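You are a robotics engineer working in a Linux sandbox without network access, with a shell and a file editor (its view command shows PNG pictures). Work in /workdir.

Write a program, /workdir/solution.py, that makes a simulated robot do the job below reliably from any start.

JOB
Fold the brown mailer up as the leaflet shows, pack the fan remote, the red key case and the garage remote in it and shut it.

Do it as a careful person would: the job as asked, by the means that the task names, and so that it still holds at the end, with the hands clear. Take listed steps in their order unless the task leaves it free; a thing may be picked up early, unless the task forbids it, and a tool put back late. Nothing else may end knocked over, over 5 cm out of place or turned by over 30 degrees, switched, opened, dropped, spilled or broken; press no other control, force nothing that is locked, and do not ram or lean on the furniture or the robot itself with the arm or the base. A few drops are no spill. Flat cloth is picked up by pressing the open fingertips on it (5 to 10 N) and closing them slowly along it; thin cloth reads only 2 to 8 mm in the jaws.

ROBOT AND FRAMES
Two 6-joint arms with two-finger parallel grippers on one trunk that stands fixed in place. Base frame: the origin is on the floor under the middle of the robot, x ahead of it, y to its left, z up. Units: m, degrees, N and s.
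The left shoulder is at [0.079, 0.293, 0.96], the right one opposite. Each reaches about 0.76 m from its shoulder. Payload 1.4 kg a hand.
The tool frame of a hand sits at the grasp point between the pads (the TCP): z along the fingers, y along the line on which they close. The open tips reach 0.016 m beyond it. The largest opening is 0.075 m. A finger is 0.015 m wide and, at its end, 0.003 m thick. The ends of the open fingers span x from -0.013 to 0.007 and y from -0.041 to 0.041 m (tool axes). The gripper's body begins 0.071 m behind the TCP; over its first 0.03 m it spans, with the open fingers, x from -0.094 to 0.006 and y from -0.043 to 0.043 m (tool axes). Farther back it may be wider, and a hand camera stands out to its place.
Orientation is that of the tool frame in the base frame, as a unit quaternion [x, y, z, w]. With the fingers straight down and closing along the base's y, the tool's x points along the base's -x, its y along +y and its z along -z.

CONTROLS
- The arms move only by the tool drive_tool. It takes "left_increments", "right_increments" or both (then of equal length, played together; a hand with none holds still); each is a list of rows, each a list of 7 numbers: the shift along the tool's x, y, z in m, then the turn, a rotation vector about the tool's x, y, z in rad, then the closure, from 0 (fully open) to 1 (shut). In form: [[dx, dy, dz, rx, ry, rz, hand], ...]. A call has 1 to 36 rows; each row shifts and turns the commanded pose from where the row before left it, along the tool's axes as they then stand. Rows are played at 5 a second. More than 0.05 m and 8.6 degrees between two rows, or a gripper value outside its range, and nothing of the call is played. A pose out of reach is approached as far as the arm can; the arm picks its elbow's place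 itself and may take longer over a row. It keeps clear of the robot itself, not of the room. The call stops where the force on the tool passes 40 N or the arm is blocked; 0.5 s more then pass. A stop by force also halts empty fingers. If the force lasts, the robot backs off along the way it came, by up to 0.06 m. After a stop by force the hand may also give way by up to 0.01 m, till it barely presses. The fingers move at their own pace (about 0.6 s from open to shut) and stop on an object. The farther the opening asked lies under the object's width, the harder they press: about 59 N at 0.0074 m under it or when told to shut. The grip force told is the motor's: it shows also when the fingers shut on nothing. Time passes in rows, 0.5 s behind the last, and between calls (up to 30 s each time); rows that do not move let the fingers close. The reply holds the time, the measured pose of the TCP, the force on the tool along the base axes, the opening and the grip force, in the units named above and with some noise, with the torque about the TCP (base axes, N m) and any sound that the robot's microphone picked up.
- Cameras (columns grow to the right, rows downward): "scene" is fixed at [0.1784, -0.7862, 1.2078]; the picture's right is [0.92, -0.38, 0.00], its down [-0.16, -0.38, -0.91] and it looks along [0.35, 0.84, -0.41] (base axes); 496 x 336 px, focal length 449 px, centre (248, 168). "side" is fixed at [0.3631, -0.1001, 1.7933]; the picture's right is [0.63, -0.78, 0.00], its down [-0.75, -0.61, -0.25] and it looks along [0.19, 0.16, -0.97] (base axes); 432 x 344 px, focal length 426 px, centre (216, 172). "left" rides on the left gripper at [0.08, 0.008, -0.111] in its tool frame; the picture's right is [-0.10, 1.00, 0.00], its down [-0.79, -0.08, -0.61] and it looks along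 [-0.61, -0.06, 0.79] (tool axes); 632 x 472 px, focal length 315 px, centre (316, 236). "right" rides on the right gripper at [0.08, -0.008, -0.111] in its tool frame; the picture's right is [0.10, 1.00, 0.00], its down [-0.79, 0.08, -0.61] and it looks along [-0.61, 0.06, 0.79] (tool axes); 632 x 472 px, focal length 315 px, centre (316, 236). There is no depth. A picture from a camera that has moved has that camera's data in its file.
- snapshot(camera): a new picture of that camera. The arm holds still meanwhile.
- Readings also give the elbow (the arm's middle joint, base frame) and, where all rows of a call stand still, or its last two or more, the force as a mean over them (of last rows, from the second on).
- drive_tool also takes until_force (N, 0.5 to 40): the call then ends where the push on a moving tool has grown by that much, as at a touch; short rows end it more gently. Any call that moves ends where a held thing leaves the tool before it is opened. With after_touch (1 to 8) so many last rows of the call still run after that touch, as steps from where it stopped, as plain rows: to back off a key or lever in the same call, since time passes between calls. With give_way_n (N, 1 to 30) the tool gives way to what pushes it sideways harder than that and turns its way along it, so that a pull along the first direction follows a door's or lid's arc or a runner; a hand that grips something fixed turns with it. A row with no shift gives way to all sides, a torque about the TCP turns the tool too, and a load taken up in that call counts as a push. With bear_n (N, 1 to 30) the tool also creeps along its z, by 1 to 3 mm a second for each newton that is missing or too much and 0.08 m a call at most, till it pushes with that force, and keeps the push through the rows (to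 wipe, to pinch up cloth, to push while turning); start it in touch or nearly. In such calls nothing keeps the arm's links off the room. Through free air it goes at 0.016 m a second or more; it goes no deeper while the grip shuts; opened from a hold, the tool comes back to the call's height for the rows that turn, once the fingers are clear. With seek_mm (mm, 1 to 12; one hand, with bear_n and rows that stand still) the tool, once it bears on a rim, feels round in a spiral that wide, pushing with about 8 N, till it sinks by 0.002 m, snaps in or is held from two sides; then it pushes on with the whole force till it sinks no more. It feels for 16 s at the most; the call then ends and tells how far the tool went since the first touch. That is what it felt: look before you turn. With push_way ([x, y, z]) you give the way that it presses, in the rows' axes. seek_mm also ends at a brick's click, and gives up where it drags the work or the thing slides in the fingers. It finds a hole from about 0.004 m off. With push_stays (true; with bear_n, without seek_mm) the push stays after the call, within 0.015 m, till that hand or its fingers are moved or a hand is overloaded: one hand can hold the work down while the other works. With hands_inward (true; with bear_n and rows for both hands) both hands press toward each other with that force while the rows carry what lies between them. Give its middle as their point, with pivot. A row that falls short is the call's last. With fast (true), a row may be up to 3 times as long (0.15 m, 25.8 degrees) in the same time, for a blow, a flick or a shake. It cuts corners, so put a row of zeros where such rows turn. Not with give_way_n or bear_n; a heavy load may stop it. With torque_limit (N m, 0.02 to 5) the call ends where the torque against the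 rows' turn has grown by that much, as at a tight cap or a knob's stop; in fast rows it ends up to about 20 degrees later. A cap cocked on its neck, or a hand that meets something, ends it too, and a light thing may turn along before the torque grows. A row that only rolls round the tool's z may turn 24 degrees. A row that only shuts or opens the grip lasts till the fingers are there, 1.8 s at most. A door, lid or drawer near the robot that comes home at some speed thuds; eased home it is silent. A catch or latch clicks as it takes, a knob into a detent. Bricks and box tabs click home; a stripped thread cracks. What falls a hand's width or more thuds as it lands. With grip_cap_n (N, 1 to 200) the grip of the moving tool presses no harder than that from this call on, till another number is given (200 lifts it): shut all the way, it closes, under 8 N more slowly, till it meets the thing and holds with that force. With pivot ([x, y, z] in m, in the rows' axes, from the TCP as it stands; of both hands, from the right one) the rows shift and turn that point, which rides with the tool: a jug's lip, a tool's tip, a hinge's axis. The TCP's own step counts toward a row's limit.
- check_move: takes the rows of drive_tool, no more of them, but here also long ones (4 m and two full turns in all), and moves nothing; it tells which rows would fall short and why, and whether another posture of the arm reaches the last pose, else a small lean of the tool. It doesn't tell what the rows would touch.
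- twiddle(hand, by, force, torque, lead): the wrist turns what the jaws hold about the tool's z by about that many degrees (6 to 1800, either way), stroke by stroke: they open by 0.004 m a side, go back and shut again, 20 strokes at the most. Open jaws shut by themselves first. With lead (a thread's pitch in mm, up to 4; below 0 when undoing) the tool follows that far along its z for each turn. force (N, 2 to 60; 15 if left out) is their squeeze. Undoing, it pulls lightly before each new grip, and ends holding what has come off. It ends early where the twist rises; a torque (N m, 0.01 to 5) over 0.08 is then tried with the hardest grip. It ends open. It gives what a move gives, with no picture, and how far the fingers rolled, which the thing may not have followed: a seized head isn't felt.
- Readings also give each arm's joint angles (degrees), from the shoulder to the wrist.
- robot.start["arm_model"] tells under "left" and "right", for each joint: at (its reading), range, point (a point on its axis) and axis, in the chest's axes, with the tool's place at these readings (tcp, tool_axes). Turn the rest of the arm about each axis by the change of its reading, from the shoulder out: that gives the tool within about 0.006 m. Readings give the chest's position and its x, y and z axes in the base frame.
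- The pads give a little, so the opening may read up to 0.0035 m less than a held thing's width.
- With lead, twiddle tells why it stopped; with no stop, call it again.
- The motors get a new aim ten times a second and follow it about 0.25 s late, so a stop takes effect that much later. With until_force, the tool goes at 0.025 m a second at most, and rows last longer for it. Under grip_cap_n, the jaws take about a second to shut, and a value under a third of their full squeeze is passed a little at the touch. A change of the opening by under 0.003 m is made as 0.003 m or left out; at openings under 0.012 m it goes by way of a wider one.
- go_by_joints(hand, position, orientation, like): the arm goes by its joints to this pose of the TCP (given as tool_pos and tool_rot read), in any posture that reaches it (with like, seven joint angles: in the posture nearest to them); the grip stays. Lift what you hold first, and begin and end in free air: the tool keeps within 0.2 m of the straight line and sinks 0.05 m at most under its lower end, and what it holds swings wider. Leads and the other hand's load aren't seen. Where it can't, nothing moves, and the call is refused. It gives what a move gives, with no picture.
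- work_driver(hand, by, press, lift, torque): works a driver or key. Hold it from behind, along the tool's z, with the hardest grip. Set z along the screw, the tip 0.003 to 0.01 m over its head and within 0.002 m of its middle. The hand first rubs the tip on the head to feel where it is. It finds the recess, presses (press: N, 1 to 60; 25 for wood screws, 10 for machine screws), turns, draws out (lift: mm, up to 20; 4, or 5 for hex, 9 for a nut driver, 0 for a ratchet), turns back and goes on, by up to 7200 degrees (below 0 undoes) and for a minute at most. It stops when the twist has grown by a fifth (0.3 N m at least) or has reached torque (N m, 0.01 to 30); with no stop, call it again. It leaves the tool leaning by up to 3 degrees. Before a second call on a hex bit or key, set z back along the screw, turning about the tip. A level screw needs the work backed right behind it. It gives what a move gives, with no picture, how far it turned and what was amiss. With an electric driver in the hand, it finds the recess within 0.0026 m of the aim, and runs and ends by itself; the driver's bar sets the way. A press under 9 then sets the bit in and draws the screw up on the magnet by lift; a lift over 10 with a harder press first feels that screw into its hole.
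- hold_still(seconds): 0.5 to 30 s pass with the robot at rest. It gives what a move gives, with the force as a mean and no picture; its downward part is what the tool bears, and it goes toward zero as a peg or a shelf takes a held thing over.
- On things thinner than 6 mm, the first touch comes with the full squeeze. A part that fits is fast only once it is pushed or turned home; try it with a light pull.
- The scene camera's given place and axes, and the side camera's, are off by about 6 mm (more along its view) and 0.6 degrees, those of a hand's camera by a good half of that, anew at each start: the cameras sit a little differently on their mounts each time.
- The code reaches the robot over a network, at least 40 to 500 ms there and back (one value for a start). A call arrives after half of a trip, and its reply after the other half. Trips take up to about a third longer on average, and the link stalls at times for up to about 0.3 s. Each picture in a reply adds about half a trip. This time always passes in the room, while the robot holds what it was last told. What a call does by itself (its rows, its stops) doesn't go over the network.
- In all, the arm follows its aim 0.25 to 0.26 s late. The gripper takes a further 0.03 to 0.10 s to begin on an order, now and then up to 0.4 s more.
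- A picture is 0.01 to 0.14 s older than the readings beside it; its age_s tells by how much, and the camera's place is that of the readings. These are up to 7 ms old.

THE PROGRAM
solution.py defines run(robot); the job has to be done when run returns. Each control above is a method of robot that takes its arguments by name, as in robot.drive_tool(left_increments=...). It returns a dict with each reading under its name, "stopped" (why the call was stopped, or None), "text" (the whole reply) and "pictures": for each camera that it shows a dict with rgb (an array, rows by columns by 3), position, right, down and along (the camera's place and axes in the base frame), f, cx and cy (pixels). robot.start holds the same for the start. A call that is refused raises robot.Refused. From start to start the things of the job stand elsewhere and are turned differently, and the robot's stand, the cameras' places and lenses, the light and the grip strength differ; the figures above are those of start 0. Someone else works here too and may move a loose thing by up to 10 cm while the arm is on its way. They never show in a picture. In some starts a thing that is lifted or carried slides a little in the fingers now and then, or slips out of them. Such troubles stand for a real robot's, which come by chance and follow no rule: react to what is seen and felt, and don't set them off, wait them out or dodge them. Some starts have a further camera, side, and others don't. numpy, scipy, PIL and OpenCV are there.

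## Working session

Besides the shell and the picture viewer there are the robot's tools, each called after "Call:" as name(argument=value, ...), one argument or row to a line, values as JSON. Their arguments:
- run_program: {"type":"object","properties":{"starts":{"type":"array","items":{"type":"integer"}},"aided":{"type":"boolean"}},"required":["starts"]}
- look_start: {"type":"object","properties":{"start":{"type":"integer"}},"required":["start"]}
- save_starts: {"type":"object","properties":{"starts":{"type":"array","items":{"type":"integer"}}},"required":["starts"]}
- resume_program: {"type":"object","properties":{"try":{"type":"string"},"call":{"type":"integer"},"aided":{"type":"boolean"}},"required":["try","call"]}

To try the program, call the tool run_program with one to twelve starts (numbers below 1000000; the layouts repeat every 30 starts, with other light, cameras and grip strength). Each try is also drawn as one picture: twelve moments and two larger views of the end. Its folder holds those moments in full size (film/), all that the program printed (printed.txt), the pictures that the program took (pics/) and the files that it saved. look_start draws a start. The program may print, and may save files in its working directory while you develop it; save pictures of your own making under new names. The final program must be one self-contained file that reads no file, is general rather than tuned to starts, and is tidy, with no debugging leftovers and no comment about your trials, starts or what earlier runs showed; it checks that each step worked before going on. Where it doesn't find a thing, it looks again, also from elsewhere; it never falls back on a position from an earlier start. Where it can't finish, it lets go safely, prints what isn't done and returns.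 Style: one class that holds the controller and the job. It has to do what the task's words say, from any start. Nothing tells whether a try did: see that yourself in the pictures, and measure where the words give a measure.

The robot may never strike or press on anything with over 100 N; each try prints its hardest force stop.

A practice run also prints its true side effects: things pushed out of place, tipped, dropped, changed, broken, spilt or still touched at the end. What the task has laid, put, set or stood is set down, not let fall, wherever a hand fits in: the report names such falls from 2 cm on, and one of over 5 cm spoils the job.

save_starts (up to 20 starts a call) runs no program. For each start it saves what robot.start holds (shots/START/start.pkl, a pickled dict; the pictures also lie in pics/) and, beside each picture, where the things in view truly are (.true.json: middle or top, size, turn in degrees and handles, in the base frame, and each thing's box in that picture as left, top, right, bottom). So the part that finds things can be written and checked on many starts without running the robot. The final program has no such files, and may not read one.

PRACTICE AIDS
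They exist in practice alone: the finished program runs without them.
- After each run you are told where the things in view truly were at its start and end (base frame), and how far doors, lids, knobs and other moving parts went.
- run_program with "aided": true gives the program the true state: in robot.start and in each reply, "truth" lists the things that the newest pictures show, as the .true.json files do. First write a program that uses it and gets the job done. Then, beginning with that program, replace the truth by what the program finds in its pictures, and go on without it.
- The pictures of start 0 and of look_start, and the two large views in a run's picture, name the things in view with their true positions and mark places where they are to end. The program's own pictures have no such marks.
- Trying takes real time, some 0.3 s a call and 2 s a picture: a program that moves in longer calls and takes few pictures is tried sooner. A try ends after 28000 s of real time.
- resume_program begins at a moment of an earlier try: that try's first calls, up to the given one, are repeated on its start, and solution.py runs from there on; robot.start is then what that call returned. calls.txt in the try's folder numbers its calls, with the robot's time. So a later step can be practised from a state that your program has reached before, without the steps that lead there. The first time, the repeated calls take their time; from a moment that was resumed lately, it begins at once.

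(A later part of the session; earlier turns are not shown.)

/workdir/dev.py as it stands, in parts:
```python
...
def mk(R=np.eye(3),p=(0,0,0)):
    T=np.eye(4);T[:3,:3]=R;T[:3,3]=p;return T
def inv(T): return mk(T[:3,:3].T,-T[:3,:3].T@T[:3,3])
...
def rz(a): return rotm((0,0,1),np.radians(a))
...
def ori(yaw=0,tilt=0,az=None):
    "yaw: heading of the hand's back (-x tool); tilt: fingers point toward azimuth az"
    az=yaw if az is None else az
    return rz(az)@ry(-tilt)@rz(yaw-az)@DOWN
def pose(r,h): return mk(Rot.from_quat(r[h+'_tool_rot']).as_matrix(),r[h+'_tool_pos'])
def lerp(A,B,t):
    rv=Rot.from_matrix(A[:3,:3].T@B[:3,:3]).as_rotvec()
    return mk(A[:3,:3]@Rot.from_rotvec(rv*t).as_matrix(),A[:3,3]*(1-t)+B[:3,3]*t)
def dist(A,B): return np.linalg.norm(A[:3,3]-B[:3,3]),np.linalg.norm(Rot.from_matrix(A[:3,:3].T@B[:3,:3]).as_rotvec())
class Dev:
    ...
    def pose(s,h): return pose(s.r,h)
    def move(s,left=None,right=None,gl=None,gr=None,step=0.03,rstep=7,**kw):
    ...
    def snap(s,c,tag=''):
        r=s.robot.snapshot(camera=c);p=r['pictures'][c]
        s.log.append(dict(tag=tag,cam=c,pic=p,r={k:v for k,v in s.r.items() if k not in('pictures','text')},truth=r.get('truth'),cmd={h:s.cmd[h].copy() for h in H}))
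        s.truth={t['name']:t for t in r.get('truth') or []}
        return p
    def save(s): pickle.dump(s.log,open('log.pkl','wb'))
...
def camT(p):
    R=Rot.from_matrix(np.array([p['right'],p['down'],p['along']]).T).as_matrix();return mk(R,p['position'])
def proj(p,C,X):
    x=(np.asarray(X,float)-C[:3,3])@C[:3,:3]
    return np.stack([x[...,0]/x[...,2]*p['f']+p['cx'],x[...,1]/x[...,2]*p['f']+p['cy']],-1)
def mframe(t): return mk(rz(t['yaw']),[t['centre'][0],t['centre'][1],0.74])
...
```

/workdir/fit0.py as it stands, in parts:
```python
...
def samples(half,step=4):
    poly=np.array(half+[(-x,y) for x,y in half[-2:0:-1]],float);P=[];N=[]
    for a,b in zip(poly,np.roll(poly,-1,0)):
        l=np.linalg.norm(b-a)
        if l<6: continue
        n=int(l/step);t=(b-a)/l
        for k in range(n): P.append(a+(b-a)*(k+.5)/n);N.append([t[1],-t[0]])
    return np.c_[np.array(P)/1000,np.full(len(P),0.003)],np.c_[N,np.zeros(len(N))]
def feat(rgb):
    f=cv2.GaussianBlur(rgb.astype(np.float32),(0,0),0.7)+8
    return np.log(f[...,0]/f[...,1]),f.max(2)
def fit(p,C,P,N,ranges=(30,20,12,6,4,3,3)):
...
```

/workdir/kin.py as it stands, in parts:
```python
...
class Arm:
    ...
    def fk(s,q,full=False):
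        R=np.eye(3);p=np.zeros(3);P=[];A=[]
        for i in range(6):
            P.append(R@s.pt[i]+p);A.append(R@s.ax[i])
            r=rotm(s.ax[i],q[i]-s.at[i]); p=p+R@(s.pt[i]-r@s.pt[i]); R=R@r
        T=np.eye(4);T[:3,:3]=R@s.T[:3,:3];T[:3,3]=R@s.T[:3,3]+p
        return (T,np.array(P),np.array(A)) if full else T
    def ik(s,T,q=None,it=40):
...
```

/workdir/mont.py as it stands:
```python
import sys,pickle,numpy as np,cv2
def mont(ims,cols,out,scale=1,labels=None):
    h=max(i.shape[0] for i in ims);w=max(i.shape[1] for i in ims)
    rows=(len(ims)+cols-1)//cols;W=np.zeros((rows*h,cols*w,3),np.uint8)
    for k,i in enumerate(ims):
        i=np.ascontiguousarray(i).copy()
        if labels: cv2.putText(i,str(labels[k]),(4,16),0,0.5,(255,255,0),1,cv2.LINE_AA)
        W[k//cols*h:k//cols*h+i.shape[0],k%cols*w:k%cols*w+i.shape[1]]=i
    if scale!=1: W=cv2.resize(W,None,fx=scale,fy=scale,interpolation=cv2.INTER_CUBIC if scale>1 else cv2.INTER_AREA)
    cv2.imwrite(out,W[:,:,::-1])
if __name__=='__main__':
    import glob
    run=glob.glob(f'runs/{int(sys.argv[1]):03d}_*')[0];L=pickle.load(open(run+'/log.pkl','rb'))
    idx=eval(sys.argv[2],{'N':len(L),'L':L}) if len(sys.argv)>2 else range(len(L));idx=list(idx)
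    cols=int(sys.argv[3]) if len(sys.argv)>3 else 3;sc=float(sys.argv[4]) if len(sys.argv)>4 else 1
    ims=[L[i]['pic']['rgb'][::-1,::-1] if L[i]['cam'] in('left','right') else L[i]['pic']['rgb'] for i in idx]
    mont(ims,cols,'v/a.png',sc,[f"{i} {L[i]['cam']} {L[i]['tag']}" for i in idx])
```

Call:
run_program(
  starts=[3,8],
  aided=true,
)

```text
start 3: the program ran to its end; ended at 163 s after 95 calls; force stops 0; side effects: none; picture: runs/005_start3/film.png
truly, at the start (base frame, m): brown mailer middle [0.422, -0.046, 0.741], turned -88.0 degrees; fan remote middle [0.529, 0.18, 0.748], turned -78.0 degrees; brown mailer inside top [0.426, -0.046, 0.743], turned -88.0 degrees; red key case middle [0.342, -0.4, 0.748], turned 69.0 degrees; garage remote middle [0.316, 0.246, 0.748], turned 164.0 degrees; brown mailer right front ear middle [0.337, -0.165, 0.741], turned to -0.0 degrees (shut 90.0, open 0.0); brown mailer front wall middle [0.332, -0.049, 0.741], turned to 0.0 degrees (shut 90.0, open 0.0); brown mailer left front ear middle [0.328, 0.067, 0.741], turned to -0.0 degrees (shut 90.0, open 0.0); brown mailer right outer wall middle [0.427, -0.171, 0.741], turned to -0.0 degrees (shut 90.0, open 0.0); brown mailer right wall top middle [0.428, -0.206, 0.741], turned to 0.0 degrees (shut 90.0, open 0.0); brown mailer left wall top middle [0.416, 0.114, 0.741], turned to 0.0 degrees (shut 90.0, open 0.0); brown mailer left outer wall middle [0.417, 0.079, 0.741], turned to -0.0 degrees (shut 90.0, open 0.0); brown mailer left inner wall middle [0.415, 0.148, 0.741], turned to 0.0 degrees (shut 90.0, open 0.0); brown mailer right inner wall middle [0.429, -0.24, 0.741], turned to 0.0 degrees (shut 90.0, open 0.0); brown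 mailer right back ear middle [0.515, -0.159, 0.741], turned to 0.0 degrees (shut 90.0, open 0.0); brown mailer back wall middle [0.513, -0.042, 0.741], turned to -0.0 degrees (shut 90.0, open 0.0)
truly, at the end (base frame, m): brown mailer middle [0.422, -0.046, 0.741], turned -88.0 degrees; fan remote middle [0.529, 0.18, 0.748], turned -78.0 degrees; brown mailer inside top [0.426, -0.046, 0.743], turned -88.0 degrees; red key case middle [0.342, -0.4, 0.748], turned 69.0 degrees; garage remote middle [0.316, 0.246, 0.748], turned 164.0 degrees; brown mailer right inner wall middle [0.429, -0.24, 0.741], turned to 0.0 degrees (shut 90.0, open 0.0); brown mailer right front ear middle [0.337, -0.165, 0.741], turned to -0.0 degrees (shut 90.0, open 0.0); brown mailer right wall top middle [0.428, -0.206, 0.741], turned to 0.0 degrees (shut 90.0, open 0.0); pod dome middle [0.46, -0.58, 0.756], turned -90.0 degrees; brown mailer right outer wall middle [0.427, -0.171, 0.741], turned to -0.0 degrees (shut 90.0, open 0.0); brown mailer left inner wall middle [0.415, 0.148, 0.741], turned to 0.0 degrees (shut 90.0, open 0.0); pod dome middle [0.532, -0.58, 0.756], turned -90.0 degrees; pod dome middle [0.46, -0.652, 0.756], turned -90.0 degrees; herb garden deck middle [0.35, -0.695, 0.755], turned -90.0 degrees; brown mailer left wall top middle [0.416, 0.114, 0.741], turned to 0.0 degrees (shut 90.0, open 0.0); brown mailer right back ear middle [0.515, -0.159, 0.741], turned to 0.0 degrees (shut 90.0, open 0.0)
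truly, parts that move: brown mailer right front ear turns from 90 (shut) to 0 (open) degrees: -0 at the start, -0 to -0 on the way, -0 at the end; brown mailer front wall turns from 90 (shut) to 0 (open) degrees: 0 at the start, 0 to 0 on the way, 0 at the end; brown mailer left front ear turns from 90 (shut) to 0 (open) degrees: -0 at the start, -0 to -0 on the way, -0 at the end; brown mailer right outer wall turns from 90 (shut) to 0 (open) degrees: -0 at the start, -0 to -0 on the way, -0 at the end; brown mailer right wall top turns from 90 (shut) to 0 (open) degrees: 0 at the start, 0 to 0 on the way, 0 at the end; brown mailer left wall top turns from 90 (shut) to 0 (open) degrees: 0 at the start, 0 to 0 on the way, 0 at the end; brown mailer left outer wall turns from 90 (shut) to 0 (open) degrees: -0 at the start, -0 to -0 on the way, -0 at the end; brown mailer left inner wall turns from 90 (shut) to 0 (open) degrees: 0 at the start, 0 to 0 on the way, 0 at the end

start 8: the program ran to its end; ended at 139 s after 95 calls; force stops 0; side effects: none; picture: runs/005_start8/film.png
truly, at the start (base frame, m): brown mailer middle [0.424, -0.051, 0.741], turned -84.0 degrees; fan remote middle [0.539, 0.213, 0.748], turned 71.0 degrees; brown mailer inside top [0.428, -0.05, 0.743], turned -84.0 degrees; red key case middle [0.473, -0.345, 0.748], turned -57.0 degrees; garage remote middle [0.429, 0.298, 0.748], turned -168.0 degrees; brown mailer right front ear middle [0.347, -0.176, 0.741], turned to -0.0 degrees (shut 90.0, open 0.0); brown mailer front wall middle [0.335, -0.06, 0.741], turned to 0.0 degrees (shut 90.0, open 0.0); brown mailer right outer wall middle [0.437, -0.175, 0.741], turned to -0.0 degrees (shut 90.0, open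 0.0); brown mailer right wall top middle [0.441, -0.21, 0.741], turned to 0.0 degrees (shut 90.0, open 0.0); brown mailer right inner wall middle [0.444, -0.244, 0.741], turned to 0.0 degrees (shut 90.0, open 0.0); brown mailer left front ear middle [0.324, 0.056, 0.741], turned to -0.0 degrees (shut 90.0, open 0.0); brown mailer right back ear middle [0.525, -0.157, 0.741], turned to 0.0 degrees (shut 90.0, open 0.0); brown mailer back wall middle [0.514, -0.041, 0.741], turned to -0.0 degrees (shut 90.0, open 0.0); brown mailer left outer wall middle [0.411, 0.074, 0.741], turned to -0.0 degrees (shut 90.0, open 0.0); brown mailer left wall top middle [0.408, 0.108, 0.741], turned to 0.0 degrees (shut 90.0, open 0.0); brown mailer left back ear middle [0.501, 0.074, 0.741], turned to 0.0 degrees (shut 90.0, open 0.0)
truly, at the end (base frame, m): brown mailer middle [0.424, -0.051, 0.741], turned -84.0 degrees; fan remote middle [0.539, 0.213, 0.748], turned 71.0 degrees; brown mailer inside top [0.428, -0.05, 0.743], turned -84.0 degrees; red key case middle [0.473, -0.345, 0.748], turned -57.0 degrees; garage remote middle [0.429, 0.298, 0.748], turned -168.0 degrees; pod dome middle [0.46, -0.53, 0.756], turned -90.0 degrees; brown mailer right inner wall middle [0.444, -0.244, 0.741], turned to 0.0 degrees (shut 90.0, open 0.0); brown mailer right front ear middle [0.347, -0.176, 0.741], turned to -0.0 degrees (shut 90.0, open 0.0); herb garden deck middle [0.35, -0.645, 0.755], turned -90.0 degrees; brown mailer right wall top middle [0.441, -0.21, 0.741], turned to 0.0 degrees (shut 90.0, open 0.0); pod dome middle [0.46, -0.602, 0.756], turned -90.0 degrees; pod dome middle [0.532, -0.53, 0.756], turned -90.0 degrees; brown mailer right outer wall middle [0.437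, -0.175, 0.741], turned to -0.0 degrees (shut 90.0, open 0.0); brown mailer left inner wall middle [0.404, 0.142, 0.741], turned to 0.0 degrees (shut 90.0, open 0.0); pod dome middle [0.532, -0.602, 0.756], turned -90.0 degrees; pod dome middle [0.46, -0.674, 0.756], turned -90.0 degrees
truly, parts that move: brown mailer right front ear turns from 90 (shut) to 0 (open) degrees: -0 at the start, -0 to -0 on the way, -0 at the end; brown mailer front wall turns from 90 (shut) to 0 (open) degrees: 0 at the start, 0 to 0 on the way, 0 at the end; brown mailer right outer wall turns from 90 (shut) to 0 (open) degrees: -0 at the start, -0 to -0 on the way, -0 at the end; brown mailer right wall top turns from 90 (shut) to 0 (open) degrees: 0 at the start, 0 to 0 on the way, 0 at the end; brown mailer right inner wall turns from 90 (shut) to 0 (open) degrees: 0 at the start, 0 to 0 on the way, 0 at the end; brown mailer left front ear turns from 90 (shut) to 0 (open) degrees: -0 at the start, -0 to -0 on the way, -0 at the end; brown mailer right back ear turns from 90 (shut) to 0 (open) degrees: 0 at the start, 0 to 0 on the way, 0 at the end; brown mailer back wall turns from 90 (shut) to 0 (open) degrees: -0 at the start, -0 to -0 on the way, -0 at the end
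```

```bash
cd /workdir; cat > fit1.py <<'E'
from fit0 import *
from mont import mont
import sys
def coarse(p,C,P,N):
    F,V=feat(p['rgb']);S=np.tanh((cv2.GaussianBlur(F,(0,0),2)-0.02)/0.06)*(V>70)
    best=(-1e9,)
    for roll in (-6,-3,0,3,6):
        C2=C@mk(rz(roll));a=proj(p,C2,P-N*0.005);b=proj(p,C2,P+N*0.005)
        sh=np.stack(np.meshgrid(np.arange(-48,49,4),np.arange(-48,49,4)),-1).reshape(-1,1,2)
        def look(u):
            u=np.rint(u+sh).astype(int);ok=(u[...,0]>=0)&(u[...,0]<S.shape[1])&(u[...,1]>=0)&(u[...,1]<S.shape[0])
            return S[u[...,1].clip(0,S.shape[0]-1),u[...,0].clip(0,S.shape[1]-1)]*ok
        A=look(a);B=look(b);sc=(np.clip(A,0,1)*np.clip(-B,0,1)).sum(1);k=sc.argmax()
        if sc[k]>best[0]: best=(sc[k],C2,sh[k,0])
    return best[1]@mk(Rot.from_rotvec([best[2][1]/p['f'],-best[2][0]/p['f'],0]).as_matrix())
if __name__=='__main__':
  for run in sys.argv[1:]:
    L=pickle.load(open(f'runs/{run}/log.pkl','rb'))
    M=mframe([t for l in L for t in l['truth'] if t['name']=='brown mailer'][0]);P,N=samples(half);ims=[]
    for i,l in enumerate(L):
        if l['tag']!='cal': continue
        p=l['pic'];C0=inv(M)@camT(p);C,n,e=fit(p,coarse(p,C0,P,N),P,N,(16,12,8,5,3,3));D=inv(C0)@C
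        l['C']=M@C;l['n']=n;l['e']=e
        if i%3==0: print(i,n,round(e,2),(D[:3,3]*1000).round(1),np.degrees(Rot.from_matrix(D[:3,:3]).as_rotvec()).round(2))
    pickle.dump(L,open(f'runs/{run}/fit.pkl','wb'))
E
python3 fit1.py 005_start3 005_start8; python3 mont.py 5 "range(0,44,4)" 4 0.7
```

```text
0 123 0.51 [-4.2  3.3  2.8] [0.   0.57 1.07]
3 256 0.78 [-6.8  4.1  7.1] [-0.21  0.36  1.57]
6 207 0.72 [-7.2  5.2  7.8] [-0.28  1.1   0.82]
9 145 0.97 [-7.1 -3.4  5.3] [-1.81  0.2   0.38]
12 142 0.88 [-4.7 -5.7  4. ] [-2.07 -0.29  0.64]
15 253 0.56 [-8.6 -0.5  4.1] [-1.15  0.31  1.77]
18 141 0.86 [-9.6  3.8  7. ] [0.11 1.73 0.32]
21 244 0.64 [0.1 8.3 7.5] [0.69 0.22 1.18]
24 189 0.76 [-10.2   9.6   6.8] [ 4.45 -2.63  0.19]
27 223 0.79 [ 3.3 14.3  0.9] [ 3.8  -4.18  1.82]
30 161 0.9 [-5.5  2.3  3.4] [ 4.78 -0.89  0.23]
33 142 0.61 [-12.3  -7.6 -11.5] [3.14 1.5  4.39]
36 235 0.7 [-1.7 -0.1 -6.9] [1.57 0.89 5.23]
39 219 0.71 [-2.1  2.6 -8.7] [1.45 0.07 5.32]
42 144 0.76 [ -1.6 -23.2  -3.5] [0.8  3.61 3.29]
0 301 0.53 [ -3.4   1.8 -10.2] [ 2.37  1.07 -2.1 ]
3 266 0.59 [-3.6 -0.9 -7.7] [ 2.08  1.81 -0.42]
6 278 0.62 [-1.7 -2.2 -5.7] [ 1.31  2.25 -0.01]
9 145 0.61 [ -2.7  -4.8 -12.7] [ 2.47  0.38 -1.93]
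12 201 0.43 [ -0.4  -6.  -12.7] [ 2.26  0.65 -1.17]
15 287 0.58 [-6.2 -0.2 -8.4] [ 1.9   1.92 -1.17]
18 172 0.83 [ 0.5 -3.1 -8.6] [ 2.55 -0.27 -1.48]
21 203 0.67 [-1.7 -5.6 -3.3] [-0.65  2.41  0.06]
24 163 0.73 [-2.5 -4.6  3.8] [-1.66  1.18 -1.76]
27 201 0.78 [-1.3 -8.2  4.8] [-1.98  1.19 -2.26]
30 159 0.86 [ 2.2 -0.9  1.6] [-1.2   0.39 -2.26]
33 164 0.48 [-5.1  2.3  1.3] [ 0.78  0.4  -2.87]
36 197 0.75 [-2.6  2.3  0.7] [ 0.94  0.2  -2.63]
39 216 0.87 [-4.4 -8.3  4.1] [-1.78  1.77 -2.32]
42 231 0.6 [-0.2 -8.   2.5] [-1.57  0.98 -2.66]
```

View /workdir/v/a.png

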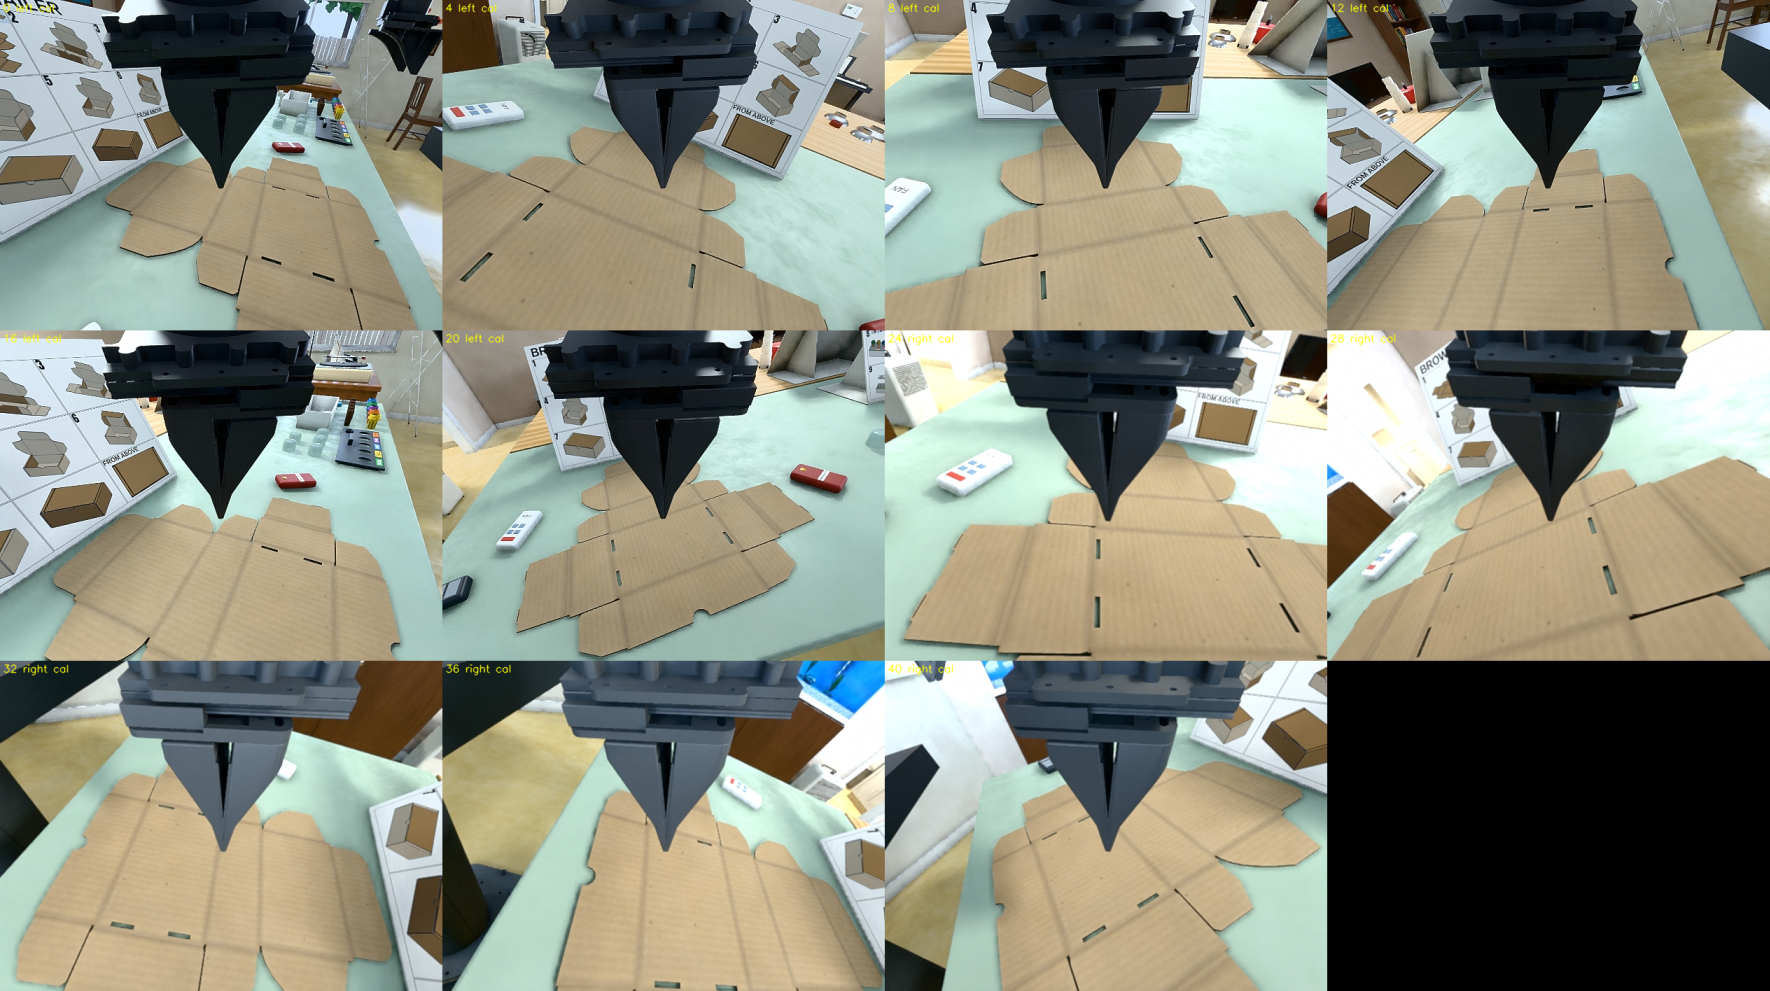

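```bash
cd /workdir; cat > fit2.py <<'E'
from dev import *
from scipy.optimize import least_squares
import sys
am=pickle.load(open('shots/0/start.pkl','rb'))['arm_model']
def se(x): return mk(Rot.from_rotvec(x[3:]).as_matrix(),x[:3])
def grav(arm,q):
    T,P,A=arm.fk(q,True)
    pts=[(1,1.5,(P[1]+P[2])/2),(2,1.0,(P[2]+P[3])/2),(3,0.45,(P[3]+P[4])/2),(4,0.4,P[5]),(5,0.7,T[:3,3]+T[:3,:3]@[-0.04,0,-0.09])]
    return np.array([sum(m*9.81*np.cross(c-P[i],[0,0,-1])@A[i] for j,m,c in pts if j>=i) for i in range(6)])
for run in sys.argv[1:]:
  L=pickle.load(open(f'runs/{run}/fit.pkl','rb'))
  for h in H:
    arm=Arm(am[h],np.array([0,0,0.96]));S=[l for l in L if l['cam']==h and 'C' in l and l['n']>140]
    X=[inv(pose(l['r'],h))@camT(l['pic']) for l in S]
    X0=mk(Rot.from_matrix([x[:3,:3] for x in X]).mean().as_matrix(),np.mean([x[:3,3] for x in X],0))
    Q=[arm.ik(camT(l['pic'])@inv(X0),np.radians(l['r'][h+'_joint angles'])[Arm.J])[0] for l in S]
    Qc=[arm.ik(l['cmd'][h],q)[0] for l,q in zip(S,Q)]
    G=np.array([grav(arm,q) for q in Q]);Q=np.array(Q);Dq=np.array(Qc)-Q
    if run==sys.argv[1]: print(X0,np.degrees(Dq).round(1)[:6])
    for mode in ['off','off+sag','off+sag+play','off+sag+play+lag','all']:
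        def res(x,raw=False):
            W=se(np.r_[x[12:14],0,0,0,x[14]]);out=[]
            for l,q,g,dq in zip(S,Q,G,Dq):
                qq=q+x[:6]
                if 'sag' in mode or mode=='all': qq=qq+x[15:21]*g
                if 'play' in mode or mode=='all': qq=qq+x[21:27]*np.tanh(g/0.05)
                if 'lag' in mode or mode=='all': qq=qq+x[27:33]*dq
                if mode=='all': qq=qq+x[33:39]*(q-Q.mean(0))
                T=W@arm.fk(qq);Tt=l['C']@inv(X0@se(x[6:12]));D=inv(T)@Tt
                out.append(np.r_[T[:3,:3]@D[:3,3]/0.001,Rot.from_matrix(D[:3,:3]).as_rotvec()/0.006])
            if raw: return np.array(out)
            return np.r_[np.ravel(out),x[:6]/0.04,x[6:9]/0.003,x[9:12]/0.006,x[12:14]/0.0005,x[14]/0.005,x[15:21]/0.02,x[21:27]/0.01,x[27:33]/1,x[33:39]/0.02]
        x=least_squares(res,np.zeros(39),loss='soft_l1',x_scale=0.01).x;r=res(x,True)
        print(run,h,mode,len(S),'rms',r.std(0).round(2))
        if mode in('off','all'): print('    off',np.degrees(x[:6]).round(2),'mount',(x[6:9]*1000).round(1),np.degrees(x[9:12]).round(2))
        if mode=='all': print('    sag',np.degrees(x[15:21]).round(2),'play',np.degrees(x[21:27]).round(2),'lag',x[27:33].round(2),'scale',x[33:].round(3))
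E
python3 fit2.py 005_start3 005_start8
```

```text
[[-0.0978 -0.7867 -0.6095  0.0792]
 [ 0.9952 -0.0773 -0.0599  0.008 ]
 [ 0.     -0.6125  0.7905 -0.1103]
 [ 0.      0.      0.      1.    ]] [[ 0.  -1.   1.2 -0.4 -0.4  0.6]
 [ 0.2 -0.3  0.5 -0.4 -0.4  0.4]
 [-0.   0.3  0.1 -0.2  0.5 -0.3]
 [ 0.1 -1.2  0.6 -0.4  0.3  0.5]
 [-0.2  1.2 -1.3  0.1  0.2  0.4]
 [ 0.2 -0.9  0.   0.5  0.4 -0.5]]
005_start3 left off 19 rms [0.89 1.77 1.95 0.57 0.76 0.68]
    off [ 0.73 -0.59  1.18 -1.76  1.    0.19] mount [-4.   1.3  3.6] [-0.15  0.01  0.1 ]
005_start3 left off+sag 19 rms [0.92 1.72 1.91 0.58 0.78 0.65]
005_start3 left off+sag+play 19 rms [0.92 1.71 1.91 0.57 0.78 0.63]
005_start3 left off+sag+play+lag 19 rms [0.95 1.42 1.65 0.49 0.66 0.51]
005_start3 left all 19 rms [0.99 1.22 1.52 0.5  0.68 0.49]
    off [ 0.82  0.29  0.78 -1.95  1.06  0.22] mount [-4.3  2.6  2.2] [-0.22 -0.01  0.08]
    sag [ 0.   -0.06  0.05  0.18  0.01 -0.03] play [-0.    0.02  0.05 -0.09  0.14 -0.14] lag [-0.59 -0.23 -0.36 -0.4  -0.01 -0.1 ] scale [-0.01   0.02   0.008  0.009  0.002  0.   ]
[[ 0.0981 -0.7865 -0.6097  0.0808]
 [ 0.9952  0.078   0.0595 -0.0069]
 [ 0.0007 -0.6126  0.7904 -0.1111]
 [ 0.      0.      0.      1.    ]] [[ 0.2  1.1 -1.1  0.3 -0.8  0.3]
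 [ 0.1  1.3 -1.7  1.1  0.4 -0.4]
 [-0.3 -1.1  0.8 -0.6 -0.8 -0.5]
 [-0.2  0.8  0.6 -0.9 -0.8  0.7]
 [ 0.1  0.6 -0.1  0.4  0.4  0.5]
 [ 0.2 -0.8  0.3 -0.4 -0.5 -0.1]]
005_start3 right off 21 rms [1.07 2.42 1.24 0.77 0.48 0.34]
    off [-4.23  0.43  0.27  4.1  -1.31  1.2 ] mount [ 1.3  0.3 -2. ] [-0.21 -0.03 -0.03]
005_start3 right off+sag 21 rms [0.93 2.42 1.19 0.61 0.49 0.33]
005_start3 right off+sag+play 21 rms [0.91 2.43 1.21 0.57 0.49 0.33]
005_start3 right off+sag+play+lag 21 rms [0.98 2.2  1.08 0.59 0.49 0.37]
005_start3 right all 21 rms [1.04 1.91 1.09 0.6  0.52 0.5 ]
    off [-4.02  0.56 -1.04  3.7  -1.36  1.2 ] mount [ 1.3  1.7 -2.5] [-0.16 -0.04 -0.04]
    sag [ 0.   -0.    0.27  0.03  0.12 -0.06] play [-0.    0.03 -0.06  0.17  0.02 -0.36] lag [-0.45 -0.07 -0.13 -0.19 -0.14  0.14] scale [-0.012  0.    -0.001 -0.    -0.004  0.001]
005_start8 left off 22 rms [0.95 1.78 1.56 0.58 0.67 0.63]
    off [-0.79  0.12  0.27  1.34  1.59  1.66] mount [-0.8 -2.4 -7.8] [ 0.11 -0.3  -0.22]
005_start8 left off+sag 22 rms [0.92 1.71 1.52 0.69 0.67 0.59]
005_start8 left off+sag+play 22 rms [0.92 1.71 1.52 0.69 0.66 0.53]
005_start8 left off+sag+play+lag 22 rms [0.73 1.45 1.5  0.59 0.61 0.37]
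005_start8 left all 22 rms [0.74 1.39 1.52 0.55 0.62 0.39]
    off [-0.44  0.23 -1.19  1.44  1.6   1.65] mount [-0.7 -1.8 -8.4] [ 0.05 -0.28 -0.21]
    sag [ 0.    0.04  0.12  0.4  -0.3  -0.02] play [-0.    0.01 -0.07  0.06  0.16 -0.09] lag [-0.6  -0.17 -0.02 -0.06 -0.11 -0.15] scale [-0.007  0.011  0.008  0.004  0.006  0.001]
005_start8 right off 21 rms [0.9  2.03 1.02 0.64 0.66 0.37]
    off [ 0.6  -0.86  1.25 -1.4   1.97 -1.56] mount [ 0.5 -1.5  2. ] [0.17 0.38 0.16]
005_start8 right off+sag 21 rms [0.84 1.99 0.86 0.62 0.67 0.36]
005_start8 right off+sag+play 21 rms [0.85 1.99 0.86 0.6  0.67 0.37]
005_start8 right off+sag+play+lag 21 rms [0.74 1.72 0.85 0.65 0.67 0.38]
005_start8 right all 21 rms [0.77 1.32 0.86 0.7  0.67 0.55]
    off [ 0.92  0.28 -0.57 -1.61  1.96 -1.48] mount [0.1 0.6 0.9] [0.12 0.35 0.17]
    sag [-0.   -0.08  0.34 -0.38 -0.14 -0.09] play [ 0.    0.02 -0.03  0.05  0.02 -0.66] lag [-0.53  0.08  0.1   0.01 -0.26  0.04] scale [-0.015 -0.001 -0.006 -0.006 -0.001  0.001]
```

```bash
cd /workdir
cat > solution.py <<'E'
import sys; sys.path.insert(0,'/workdir')
from dev import *
def run(robot):
    d=Dev(robot)
    rng=np.random.default_rng(1)
    base={'left':mk(ori(-10,20),[0.42,0.22,0.90]),'right':mk(ori(30,10),[0.30,-0.22,0.90])}
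    d.move(**base);q0={h:d.arm[h].ik(base[h])[0] for h in H};q={h:q0[h].copy() for h in H};out=[]
    for k in range(70):
        tg={}
        for h in H:
            size=[8,3,1.5,4][k%4];qn=q0[h]+np.clip(q[h]-q0[h]+np.radians(rng.uniform(-size,size,6)),-0.14,0.14)
            n=[1,3,6][k%3];tg[h]=[d.arm[h].fk(q[h]+(qn-q[h])*t) for t in np.linspace(1/n,1,n)];q[h]=qn
        d.move(**tg)
        if k%5==4: 
            out.append({h:(q[h],d.arm[h].ik(d.pose(h),q[h])[0],d.r[h+'_force'],d.r[h+'_ft_torque']) for h in H});d.move(**d.cmd)
        out.append({h:(q[h],d.arm[h].ik(d.pose(h),q[h])[0],d.r[h+'_force'],d.r[h+'_ft_torque']) for h in H})
    pickle.dump(out,open('fr.pkl','wb'))
E
```

```text
(no output)
```

Call:
run_program(
  starts=[3,8],
)

```text
start 3: the program ran to its end; ended at 120 s after 85 calls; force stops 0; side effects: none; picture: runs/006_start3/film.png
truly, at the start (base frame, m): brown mailer middle [0.422, -0.046, 0.741], turned -88.0 degrees; fan remote middle [0.529, 0.18, 0.748], turned -78.0 degrees; brown mailer inside top [0.426, -0.046, 0.743], turned -88.0 degrees; red key case middle [0.342, -0.4, 0.748], turned 69.0 degrees; garage remote middle [0.316, 0.246, 0.748], turned 164.0 degrees; brown mailer right front ear middle [0.337, -0.165, 0.741], turned to -0.0 degrees (shut 90.0, open 0.0); brown mailer front wall middle [0.332, -0.049, 0.741], turned to 0.0 degrees (shut 90.0, open 0.0); brown mailer left front ear middle [0.328, 0.067, 0.741], turned to -0.0 degrees (shut 90.0, open 0.0); brown mailer right outer wall middle [0.427, -0.171, 0.741], turned to -0.0 degrees (shut 90.0, open 0.0); brown mailer right wall top middle [0.428, -0.206, 0.741], turned to 0.0 degrees (shut 90.0, open 0.0); brown mailer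 left wall top middle [0.416, 0.114, 0.741], turned to 0.0 degrees (shut 90.0, open 0.0); brown mailer left outer wall middle [0.417, 0.079, 0.741], turned to -0.0 degrees (shut 90.0, open 0.0); brown mailer left inner wall middle [0.415, 0.148, 0.741], turned to 0.0 degrees (shut 90.0, open 0.0); brown mailer right inner wall middle [0.429, -0.24, 0.741], turned to 0.0 degrees (shut 90.0, open 0.0); brown mailer right back ear middle [0.515, -0.159, 0.741], turned to 0.0 degrees (shut 90.0, open 0.0); brown mailer back wall middle [0.513, -0.042, 0.741], turned to -0.0 degrees (shut 90.0, open 0.0)
truly, at the end (base frame, m): brown mailer middle [0.422, -0.046, 0.741], turned -88.0 degrees; fan remote middle [0.529, 0.18, 0.748], turned -78.0 degrees; brown mailer inside top [0.426, -0.046, 0.743], turned -88.0 degrees; red key case middle [0.342, -0.4, 0.748], turned 69.0 degrees; garage remote middle [0.316, 0.246, 0.748], turned 164.0 degrees; brown mailer right front ear middle [0.337, -0.165, 0.741], turned to -0.0 degrees (shut 90.0, open 0.0); brown mailer left inner wall middle [0.415, 0.148, 0.741], turned to 0.0 degrees (shut 90.0, open 0.0); brown mailer right wall top middle [0.428, -0.206, 0.741], turned to 0.0 degrees (shut 90.0, open 0.0); brown mailer right inner wall middle [0.429, -0.24, 0.741], turned to 0.0 degrees (shut 90.0, open 0.0); brown mailer right outer wall middle [0.427, -0.171, 0.741], turned to -0.0 degrees (shut 90.0, open 0.0); brown mailer left wall top middle [0.416, 0.114, 0.741], turned to 0.0 degrees (shut 90.0, open 0.0); brown mailer front wall middle [0.332, -0.049, 0.741], turned to 0.0 degrees (shut 90.0, open 0.0); brown mailer left outer wall middle [0.417, 0.079, 0.741], turned to -0.0 degrees (shut 90.0, open 0.0);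 brown mailer left front ear middle [0.328, 0.067, 0.741], turned to -0.0 degrees (shut 90.0, open 0.0); brown mailer left back ear middle [0.507, 0.074, 0.741], turned to 0.0 degrees (shut 90.0, open 0.0); brown mailer right back ear middle [0.515, -0.159, 0.741], turned to 0.0 degrees (shut 90.0, open 0.0)
truly, parts that move: brown mailer right front ear turns from 90 (shut) to 0 (open) degrees: -0 at the start, -0 to -0 on the way, -0 at the end; brown mailer front wall turns from 90 (shut) to 0 (open) degrees: 0 at the start, 0 to 0 on the way, 0 at the end; brown mailer left front ear turns from 90 (shut) to 0 (open) degrees: -0 at the start, -0 to -0 on the way, -0 at the end; brown mailer right outer wall turns from 90 (shut) to 0 (open) degrees: -0 at the start, -0 to -0 on the way, -0 at the end; brown mailer right wall top turns from 90 (shut) to 0 (open) degrees: 0 at the start, 0 to 0 on the way, 0 at the end; brown mailer left wall top turns from 90 (shut) to 0 (open) degrees: 0 at the start, 0 to 0 on the way, 0 at the end; brown mailer left outer wall turns from 90 (shut) to 0 (open) degrees: -0 at the start, -0 to -0 on the way, -0 at the end; brown mailer left inner wall turns from 90 (shut) to 0 (open) degrees: 0 at the start, 0 to 0 on the way, 0 at the end

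start 8: the program ran to its end; ended at 108 s after 85 calls; force stops 0; side effects: none; picture: runs/006_start8/film.png
truly, at the start (base frame, m): brown mailer middle [0.424, -0.051, 0.741], turned -84.0 degrees; fan remote middle [0.539, 0.213, 0.748], turned 71.0 degrees; brown mailer inside top [0.428, -0.05, 0.743], turned -84.0 degrees; red key case middle [0.473, -0.345, 0.748], turned -57.0 degrees; garage remote middle [0.429, 0.298, 0.748], turned -168.0 degrees; brown mailer right front ear middle [0.347, -0.176, 0.741], turned to -0.0 degrees (shut 90.0, open 0.0); brown mailer front wall middle [0.335, -0.06, 0.741], turned to 0.0 degrees (shut 90.0, open 0.0); brown mailer right outer wall middle [0.437, -0.175, 0.741], turned to -0.0 degrees (shut 90.0, open 0.0); brown mailer right wall top middle [0.441, -0.21, 0.741], turned to 0.0 degrees (shut 90.0, open 0.0); brown mailer right inner wall middle [0.444, -0.244, 0.741], turned to 0.0 degrees (shut 90.0, open 0.0); brown mailer left front ear middle [0.324, 0.056, 0.741], turned to -0.0 degrees (shut 90.0, open 0.0); brown mailer right back ear middle [0.525, -0.157, 0.741], turned to 0.0 degrees (shut 90.0, open 0.0); brown mailer back wall middle [0.514, -0.041, 0.741], turned to -0.0 degrees (shut 90.0, open 0.0); brown mailer left outer wall middle [0.411, 0.074, 0.741], turned to -0.0 degrees (shut 90.0, open 0.0); brown mailer left wall top middle [0.408, 0.108, 0.741], turned to 0.0 degrees (shut 90.0, open 0.0); brown mailer left back ear middle [0.501, 0.074, 0.741], turned to 0.0 degrees (shut 90.0, open 0.0)
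truly, at the end (base frame, m): brown mailer middle [0.424, -0.051, 0.741], turned -84.0 degrees; fan remote middle [0.539, 0.213, 0.748], turned 71.0 degrees; brown mailer inside top [0.428, -0.05, 0.743], turned -84.0 degrees; red key case middle [0.473, -0.345, 0.748], turned -57.0 degrees; garage remote middle [0.429, 0.298, 0.748], turned -168.0 degrees; brown mailer right front ear middle [0.347, -0.176, 0.741], turned to -0.0 degrees (shut 90.0, open 0.0); brown mailer left inner wall middle [0.404, 0.142, 0.741], turned to 0.0 degrees (shut 90.0, open 0.0); brown mailer right wall top middle [0.441, -0.21, 0.741], turned to 0.0 degrees (shut 90.0, open 0.0); brown mailer front wall middle [0.335, -0.06, 0.741], turned to 0.0 degrees (shut 90.0, open 0.0); brown mailer right outer wall middle [0.437, -0.175, 0.741], turned to -0.0 degrees (shut 90.0, open 0.0); brown mailer left wall top middle [0.408, 0.108, 0.741], turned to 0.0 degrees (shut 90.0, open 0.0); brown mailer right inner wall middle [0.444, -0.244, 0.741], turned to 0.0 degrees (shut 90.0, open 0.0); brown mailer left outer wall middle [0.411, 0.074, 0.741], turned to -0.0 degrees (shut 90.0, open 0.0); brown mailer left front ear middle [0.324, 0.056, 0.741], turned to -0.0 degrees (shut 90.0, open 0.0); brown mailer left back ear middle [0.501, 0.074, 0.741], turned to 0.0 degrees (shut 90.0, open 0.0); brown mailer right back ear middle [0.525, -0.157, 0.741], turned to 0.0 degrees (shut 90.0, open 0.0)
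truly, parts that move: brown mailer right front ear turns from 90 (shut) to 0 (open) degrees: -0 at the start, -0 to -0 on the way, -0 at the end; brown mailer front wall turns from 90 (shut) to 0 (open) degrees: 0 at the start, 0 to 0 on the way, 0 at the end; brown mailer right outer wall turns from 90 (shut) to 0 (open) degrees: -0 at the start, -0 to -0 on the way, -0 at the end; brown mailer right wall top turns from 90 (shut) to 0 (open) degrees: 0 at the start, 0 to 0 on the way, 0 at the end; brown mailer right inner wall turns from 90 (shut) to 0 (open) degrees: 0 at the start, 0 to 0 on the way, 0 at the end; brown mailer left front ear turns from 90 (shut) to 0 (open) degrees: -0 at the start, -0 to -0 on the way, -0 at the end; brown mailer right back ear turns from 90 (shut) to 0 (open) degrees: 0 at the start, 0 to 0 on the way, 0 at the end; brown mailer back wall turns from 90 (shut) to 0 (open) degrees: -0 at the start, -0 to -0 on the way, -0 at the end
```

```bash
cd /workdir; python3 -c "import matplotlib" ; cat > plot.py <<'E'
import numpy as np,cv2
def panel(series,xl,yl,title='',w=320,h=240,line=False):
    im=np.full((h,w,3),255,np.uint8)
    def px(x,y): return (int((x-xl[0])/(xl[1]-xl[0])*w),int(h-(y-yl[0])/(yl[1]-yl[0])*h))
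    cv2.line(im,px(xl[0],0),px(xl[1],0),(200,200,200));cv2.line(im,px(0,yl[0]),px(0,yl[1]),(200,200,200));cv2.rectangle(im,(0,0),(w-1,h-1),(0,0,0))
    for (x,y),c in zip(series,[(255,0,0),(0,0,255),(0,160,0),(200,120,0),(160,0,160),(0,160,160)]*3):
        for k,(a,b) in enumerate(zip(x,y)):
            cv2.circle(im,px(a,b),2,c,-1)
            if line and k: cv2.line(im,px(x[k-1],y[k-1]),px(a,b),c)
    cv2.putText(im,f'{title} x{xl} y{yl}',(4,14),0,0.4,(0,0,0),1,cv2.LINE_AA);return im
E
python3 - <<'E'
from dev import *
from plot import panel
from mont import mont
ims=[]
for run in ['006_start3','006_start8']:
    O=pickle.load(open(f'runs/{run}/fr.pkl','rb'))
    for j in range(6):
        S=[]
        for h in H:
            c=np.degrees([o[h][0][j] for o in O]);q=np.degrees([o[h][1][j] for o in O])
            S.append((c[1:]-q[:-1],c[1:]-q[1:]))
        ims.append(panel(S,(-8,8),(-2,2),f'j{j}'))
mont(ims,6,'v/a.png')
E
```

```text
Traceback (most recent call last):
  File "<string>", line 1, in <module>
    import matplotlib
ModuleNotFoundError: No module named 'matplotlib'
```

View /workdir/v/a.png

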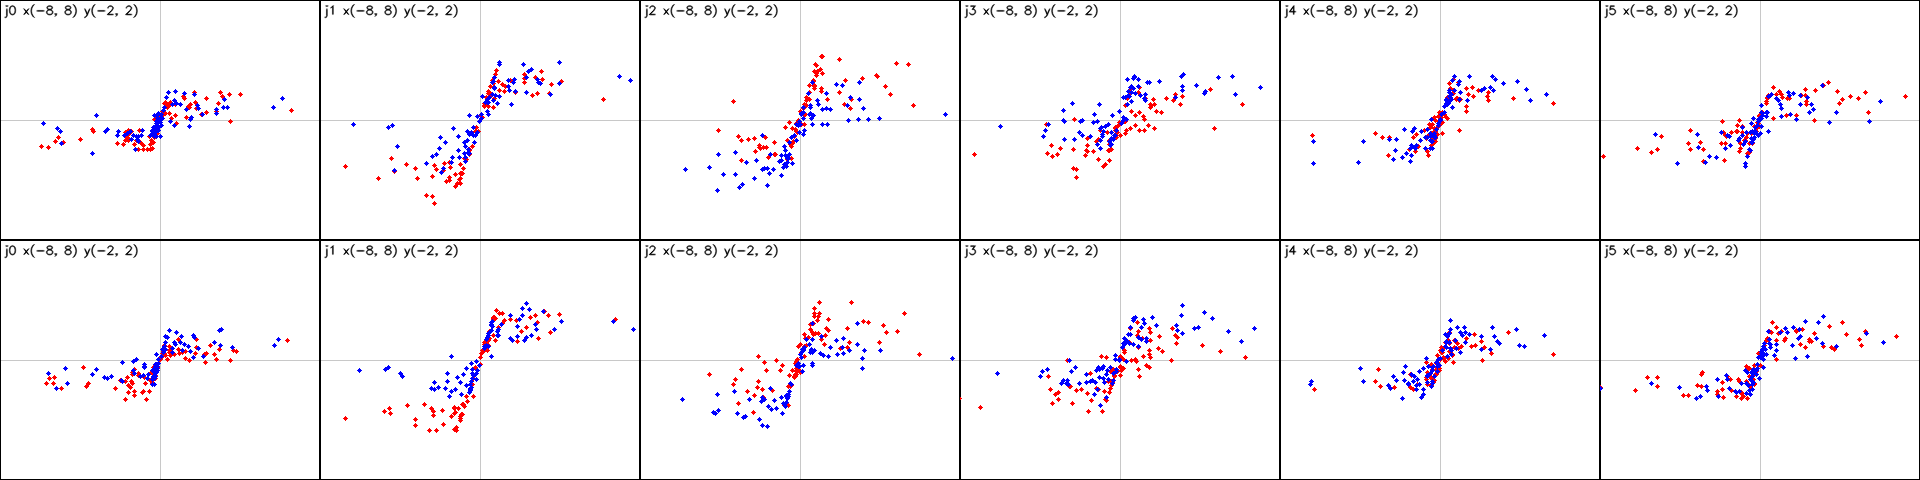

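```bash
cd /workdir; cat > dev2.py <<'E'
from dev import *
FR=np.radians([0.3,0.7,0.6,0.35,0.38,0.38])
OFF={3:{'left':[0.73,-0.59,1.18,-1.76,1.0,0.19],'right':[-4.23,0.43,0.27,4.1,-1.31,1.2]},
     8:{'left':[-0.79,0.12,0.27,1.34,1.59,1.66],'right':[0.6,-0.86,1.25,-1.4,1.97,-1.56]}}
SHORT={'front wall':'FW','back wall':'BW','left front ear':'LFE','right front ear':'RFE','left back ear':'LBE','right back ear':'RBE','left outer wall':'LO','left wall top':'LT','left inner wall':'LI','right outer wall':'RO','right wall top':'RT','right inner wall':'RI','lid':'LID','left lid wing':'LW','right lid wing':'RW','tuck flap':'TF'}
TIP=np.array([-0.003,0,0.016])
class Dev2(Dev):
    def __init__(s,robot,start=3,M=None):
        super().__init__(robot)
        s.off={h:np.radians(OFF[start][h]) for h in H}
        s.qd={h:s.qt(h) for h in H};s.ff={h:np.zeros(6) for h in H}
        s.M=M;s.ang={}
        if M is None: s.look(quiet=True)
    def qt(s,h): return s.arm[h].ik(s.pose(h),s.q(h))[0]+s.off[h]
    def true(s,h): return s.arm[h].fk(s.qt(h))
    def want(s,h): return s.arm[h].fk(s.qd[h])
    def look(s,tag='',cams=('side',),quiet=False):
        a={}
        for c in cams:
            s.snap(c,tag)
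            for k,t in s.truth.items():
                if 'now' in t and k[13:] in SHORT: a[SHORT[k[13:]]]=t['now']
            if 'brown mailer' in s.truth: s.Mt=s.truth['brown mailer'];s.M=mframe(s.Mt)
        s.ang.update(a)
        if not quiet: print('  [%d]'%(len(s.log)-1),tag,'t',s.r['t'],' '.join(f'{k}{a[k]:.0f}' for k in SHORT.values() if k in a and abs(a[k])>0.5),'| M',s.Mt['centre'],s.Mt['yaw'],s.Mt['tilt'])
    def P(s,p,R,tip=TIP):
        "tool pose with the point tip at p (mm, mailer frame); R in the job frame (mailer y ahead = +x)"
        Rw=s.M[:3,:3]@rz(90)@R
        return mk(Rw,s.M[:3,3]+s.M[:3,:3]@(np.array(p,float)/1000)-Rw@tip)
    def where(s,h,tip=TIP):
        T=inv(s.M)@s.true(h);return ((T[:3,3]+T[:3,:3]@tip)*1000).round(1)
    def go(s,left=None,right=None,gl=None,gr=None,step=0.025,rstep=6.5,ff=1,**kw):
        tg={h:(t if isinstance(t,list) else [t]) for h,t in zip(H,(left,right)) if t is not None}
        n=max(len(t) for t in tg.values());path={h:[s.want(h)] for h in tg}
        for i in range(n):
            seg={h:(path[h][-1],t[min(i,len(t)-1)]) for h,t in tg.items()}
            k=max(1,max(int(max(dist(*ab)[0]/step,np.degrees(dist(*ab)[1])/rstep)+0.999) for ab in seg.values()))
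            for h in tg: path[h]+=[lerp(*seg[h],(j+1)/k) for j in range(k)]
        out={}
        for h in tg:
            out[h]=[];worst=0
            for T in path[h][1:]:
                q,e=s.arm[h].ik(T,s.qd[h]);worst=max(worst,e)
                s.ff[h]=np.clip(s.ff[h]+6*(q-s.qd[h]),-FR,FR);s.qd[h]=q
                out[h].append(s.arm[h].fk(q-s.off[h]+ff*s.ff[h]))
            if worst>0.002: print('  UNREACH',h,round(worst,3),np.degrees(q).round())
        r=s.move(**out,gl=gl,gr=gr,step=0.049,rstep=8.5,**kw)
        if r['stopped']:
            for h in tg: s.qd[h]=s.qt(h);s.ff[h]=np.zeros(6)
        snd=[l for l in r['text'].split('\n') if 'sound' in l or 'heard' in l]
        if snd: print('  ',snd)
        return r
    def settle(s,h,tol=0.0015,n=3):
        b=np.zeros(6);last=np.zeros(6)
        for k in range(n):
            if dist(s.true(h),s.want(h))[0]<tol: break
            e=s.qd[h]-s.qt(h);big=np.abs(e)>np.radians(0.1)
            cur=s.arm[h].ik(s.cmd[h],s.q(h))[0]+s.off[h]-s.qd[h]
            s.ff[h]=np.where(big,np.where(np.sign(e)*(cur+e)>FR,cur+e,FR*np.sign(e)),cur)
            s.move(**{h:s.arm[h].fk(s.qd[h]-s.off[h]+s.ff[h])},step=0.049,rstep=8.5)
    def st(s,h,tag='',tip=TIP):
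        print('  ',tag,h,'tip',s.where(h,tip),'err',((s.M[:3,:3].T@(s.true(h)[:3,3]-s.want(h)[:3,3]))*1000).round(1),'F',(s.M[:3,:3].T@s.r[h+'_force']).round(1),'w',s.r[h+'_grip_width'])
E
cat > solution.py <<'E'
import sys; sys.path.insert(0,'/workdir')
from dev2 import *
def run(robot):
    d=Dev2(robot,3);P=d.P
    RL=ori(-40,20);RR=ori(0,40,90)
    d.go(left=P((-30,0,60),RL),right=P((250,0,60),RR),gl=1,gr=1)
    d.go(left=P((-30,0,15),RL),right=P((250,0,15),RR))
    for h in H: d.settle(h);d.st(h)
    for z in (10,6,3,0,-3,-6):
        d.go(left=P((-30,0,z),RL),right=P((250,0,max(z-3,-3)),RR))
        for h in H: d.st(h,z)
    for x in (240,232,227,222,217,212,207,200,190):
        d.go(right=P((x,0,-2),RR));d.st('right',x);d.look(x,('right','side'))
    d.save()
E
```

```text
(no output)
```

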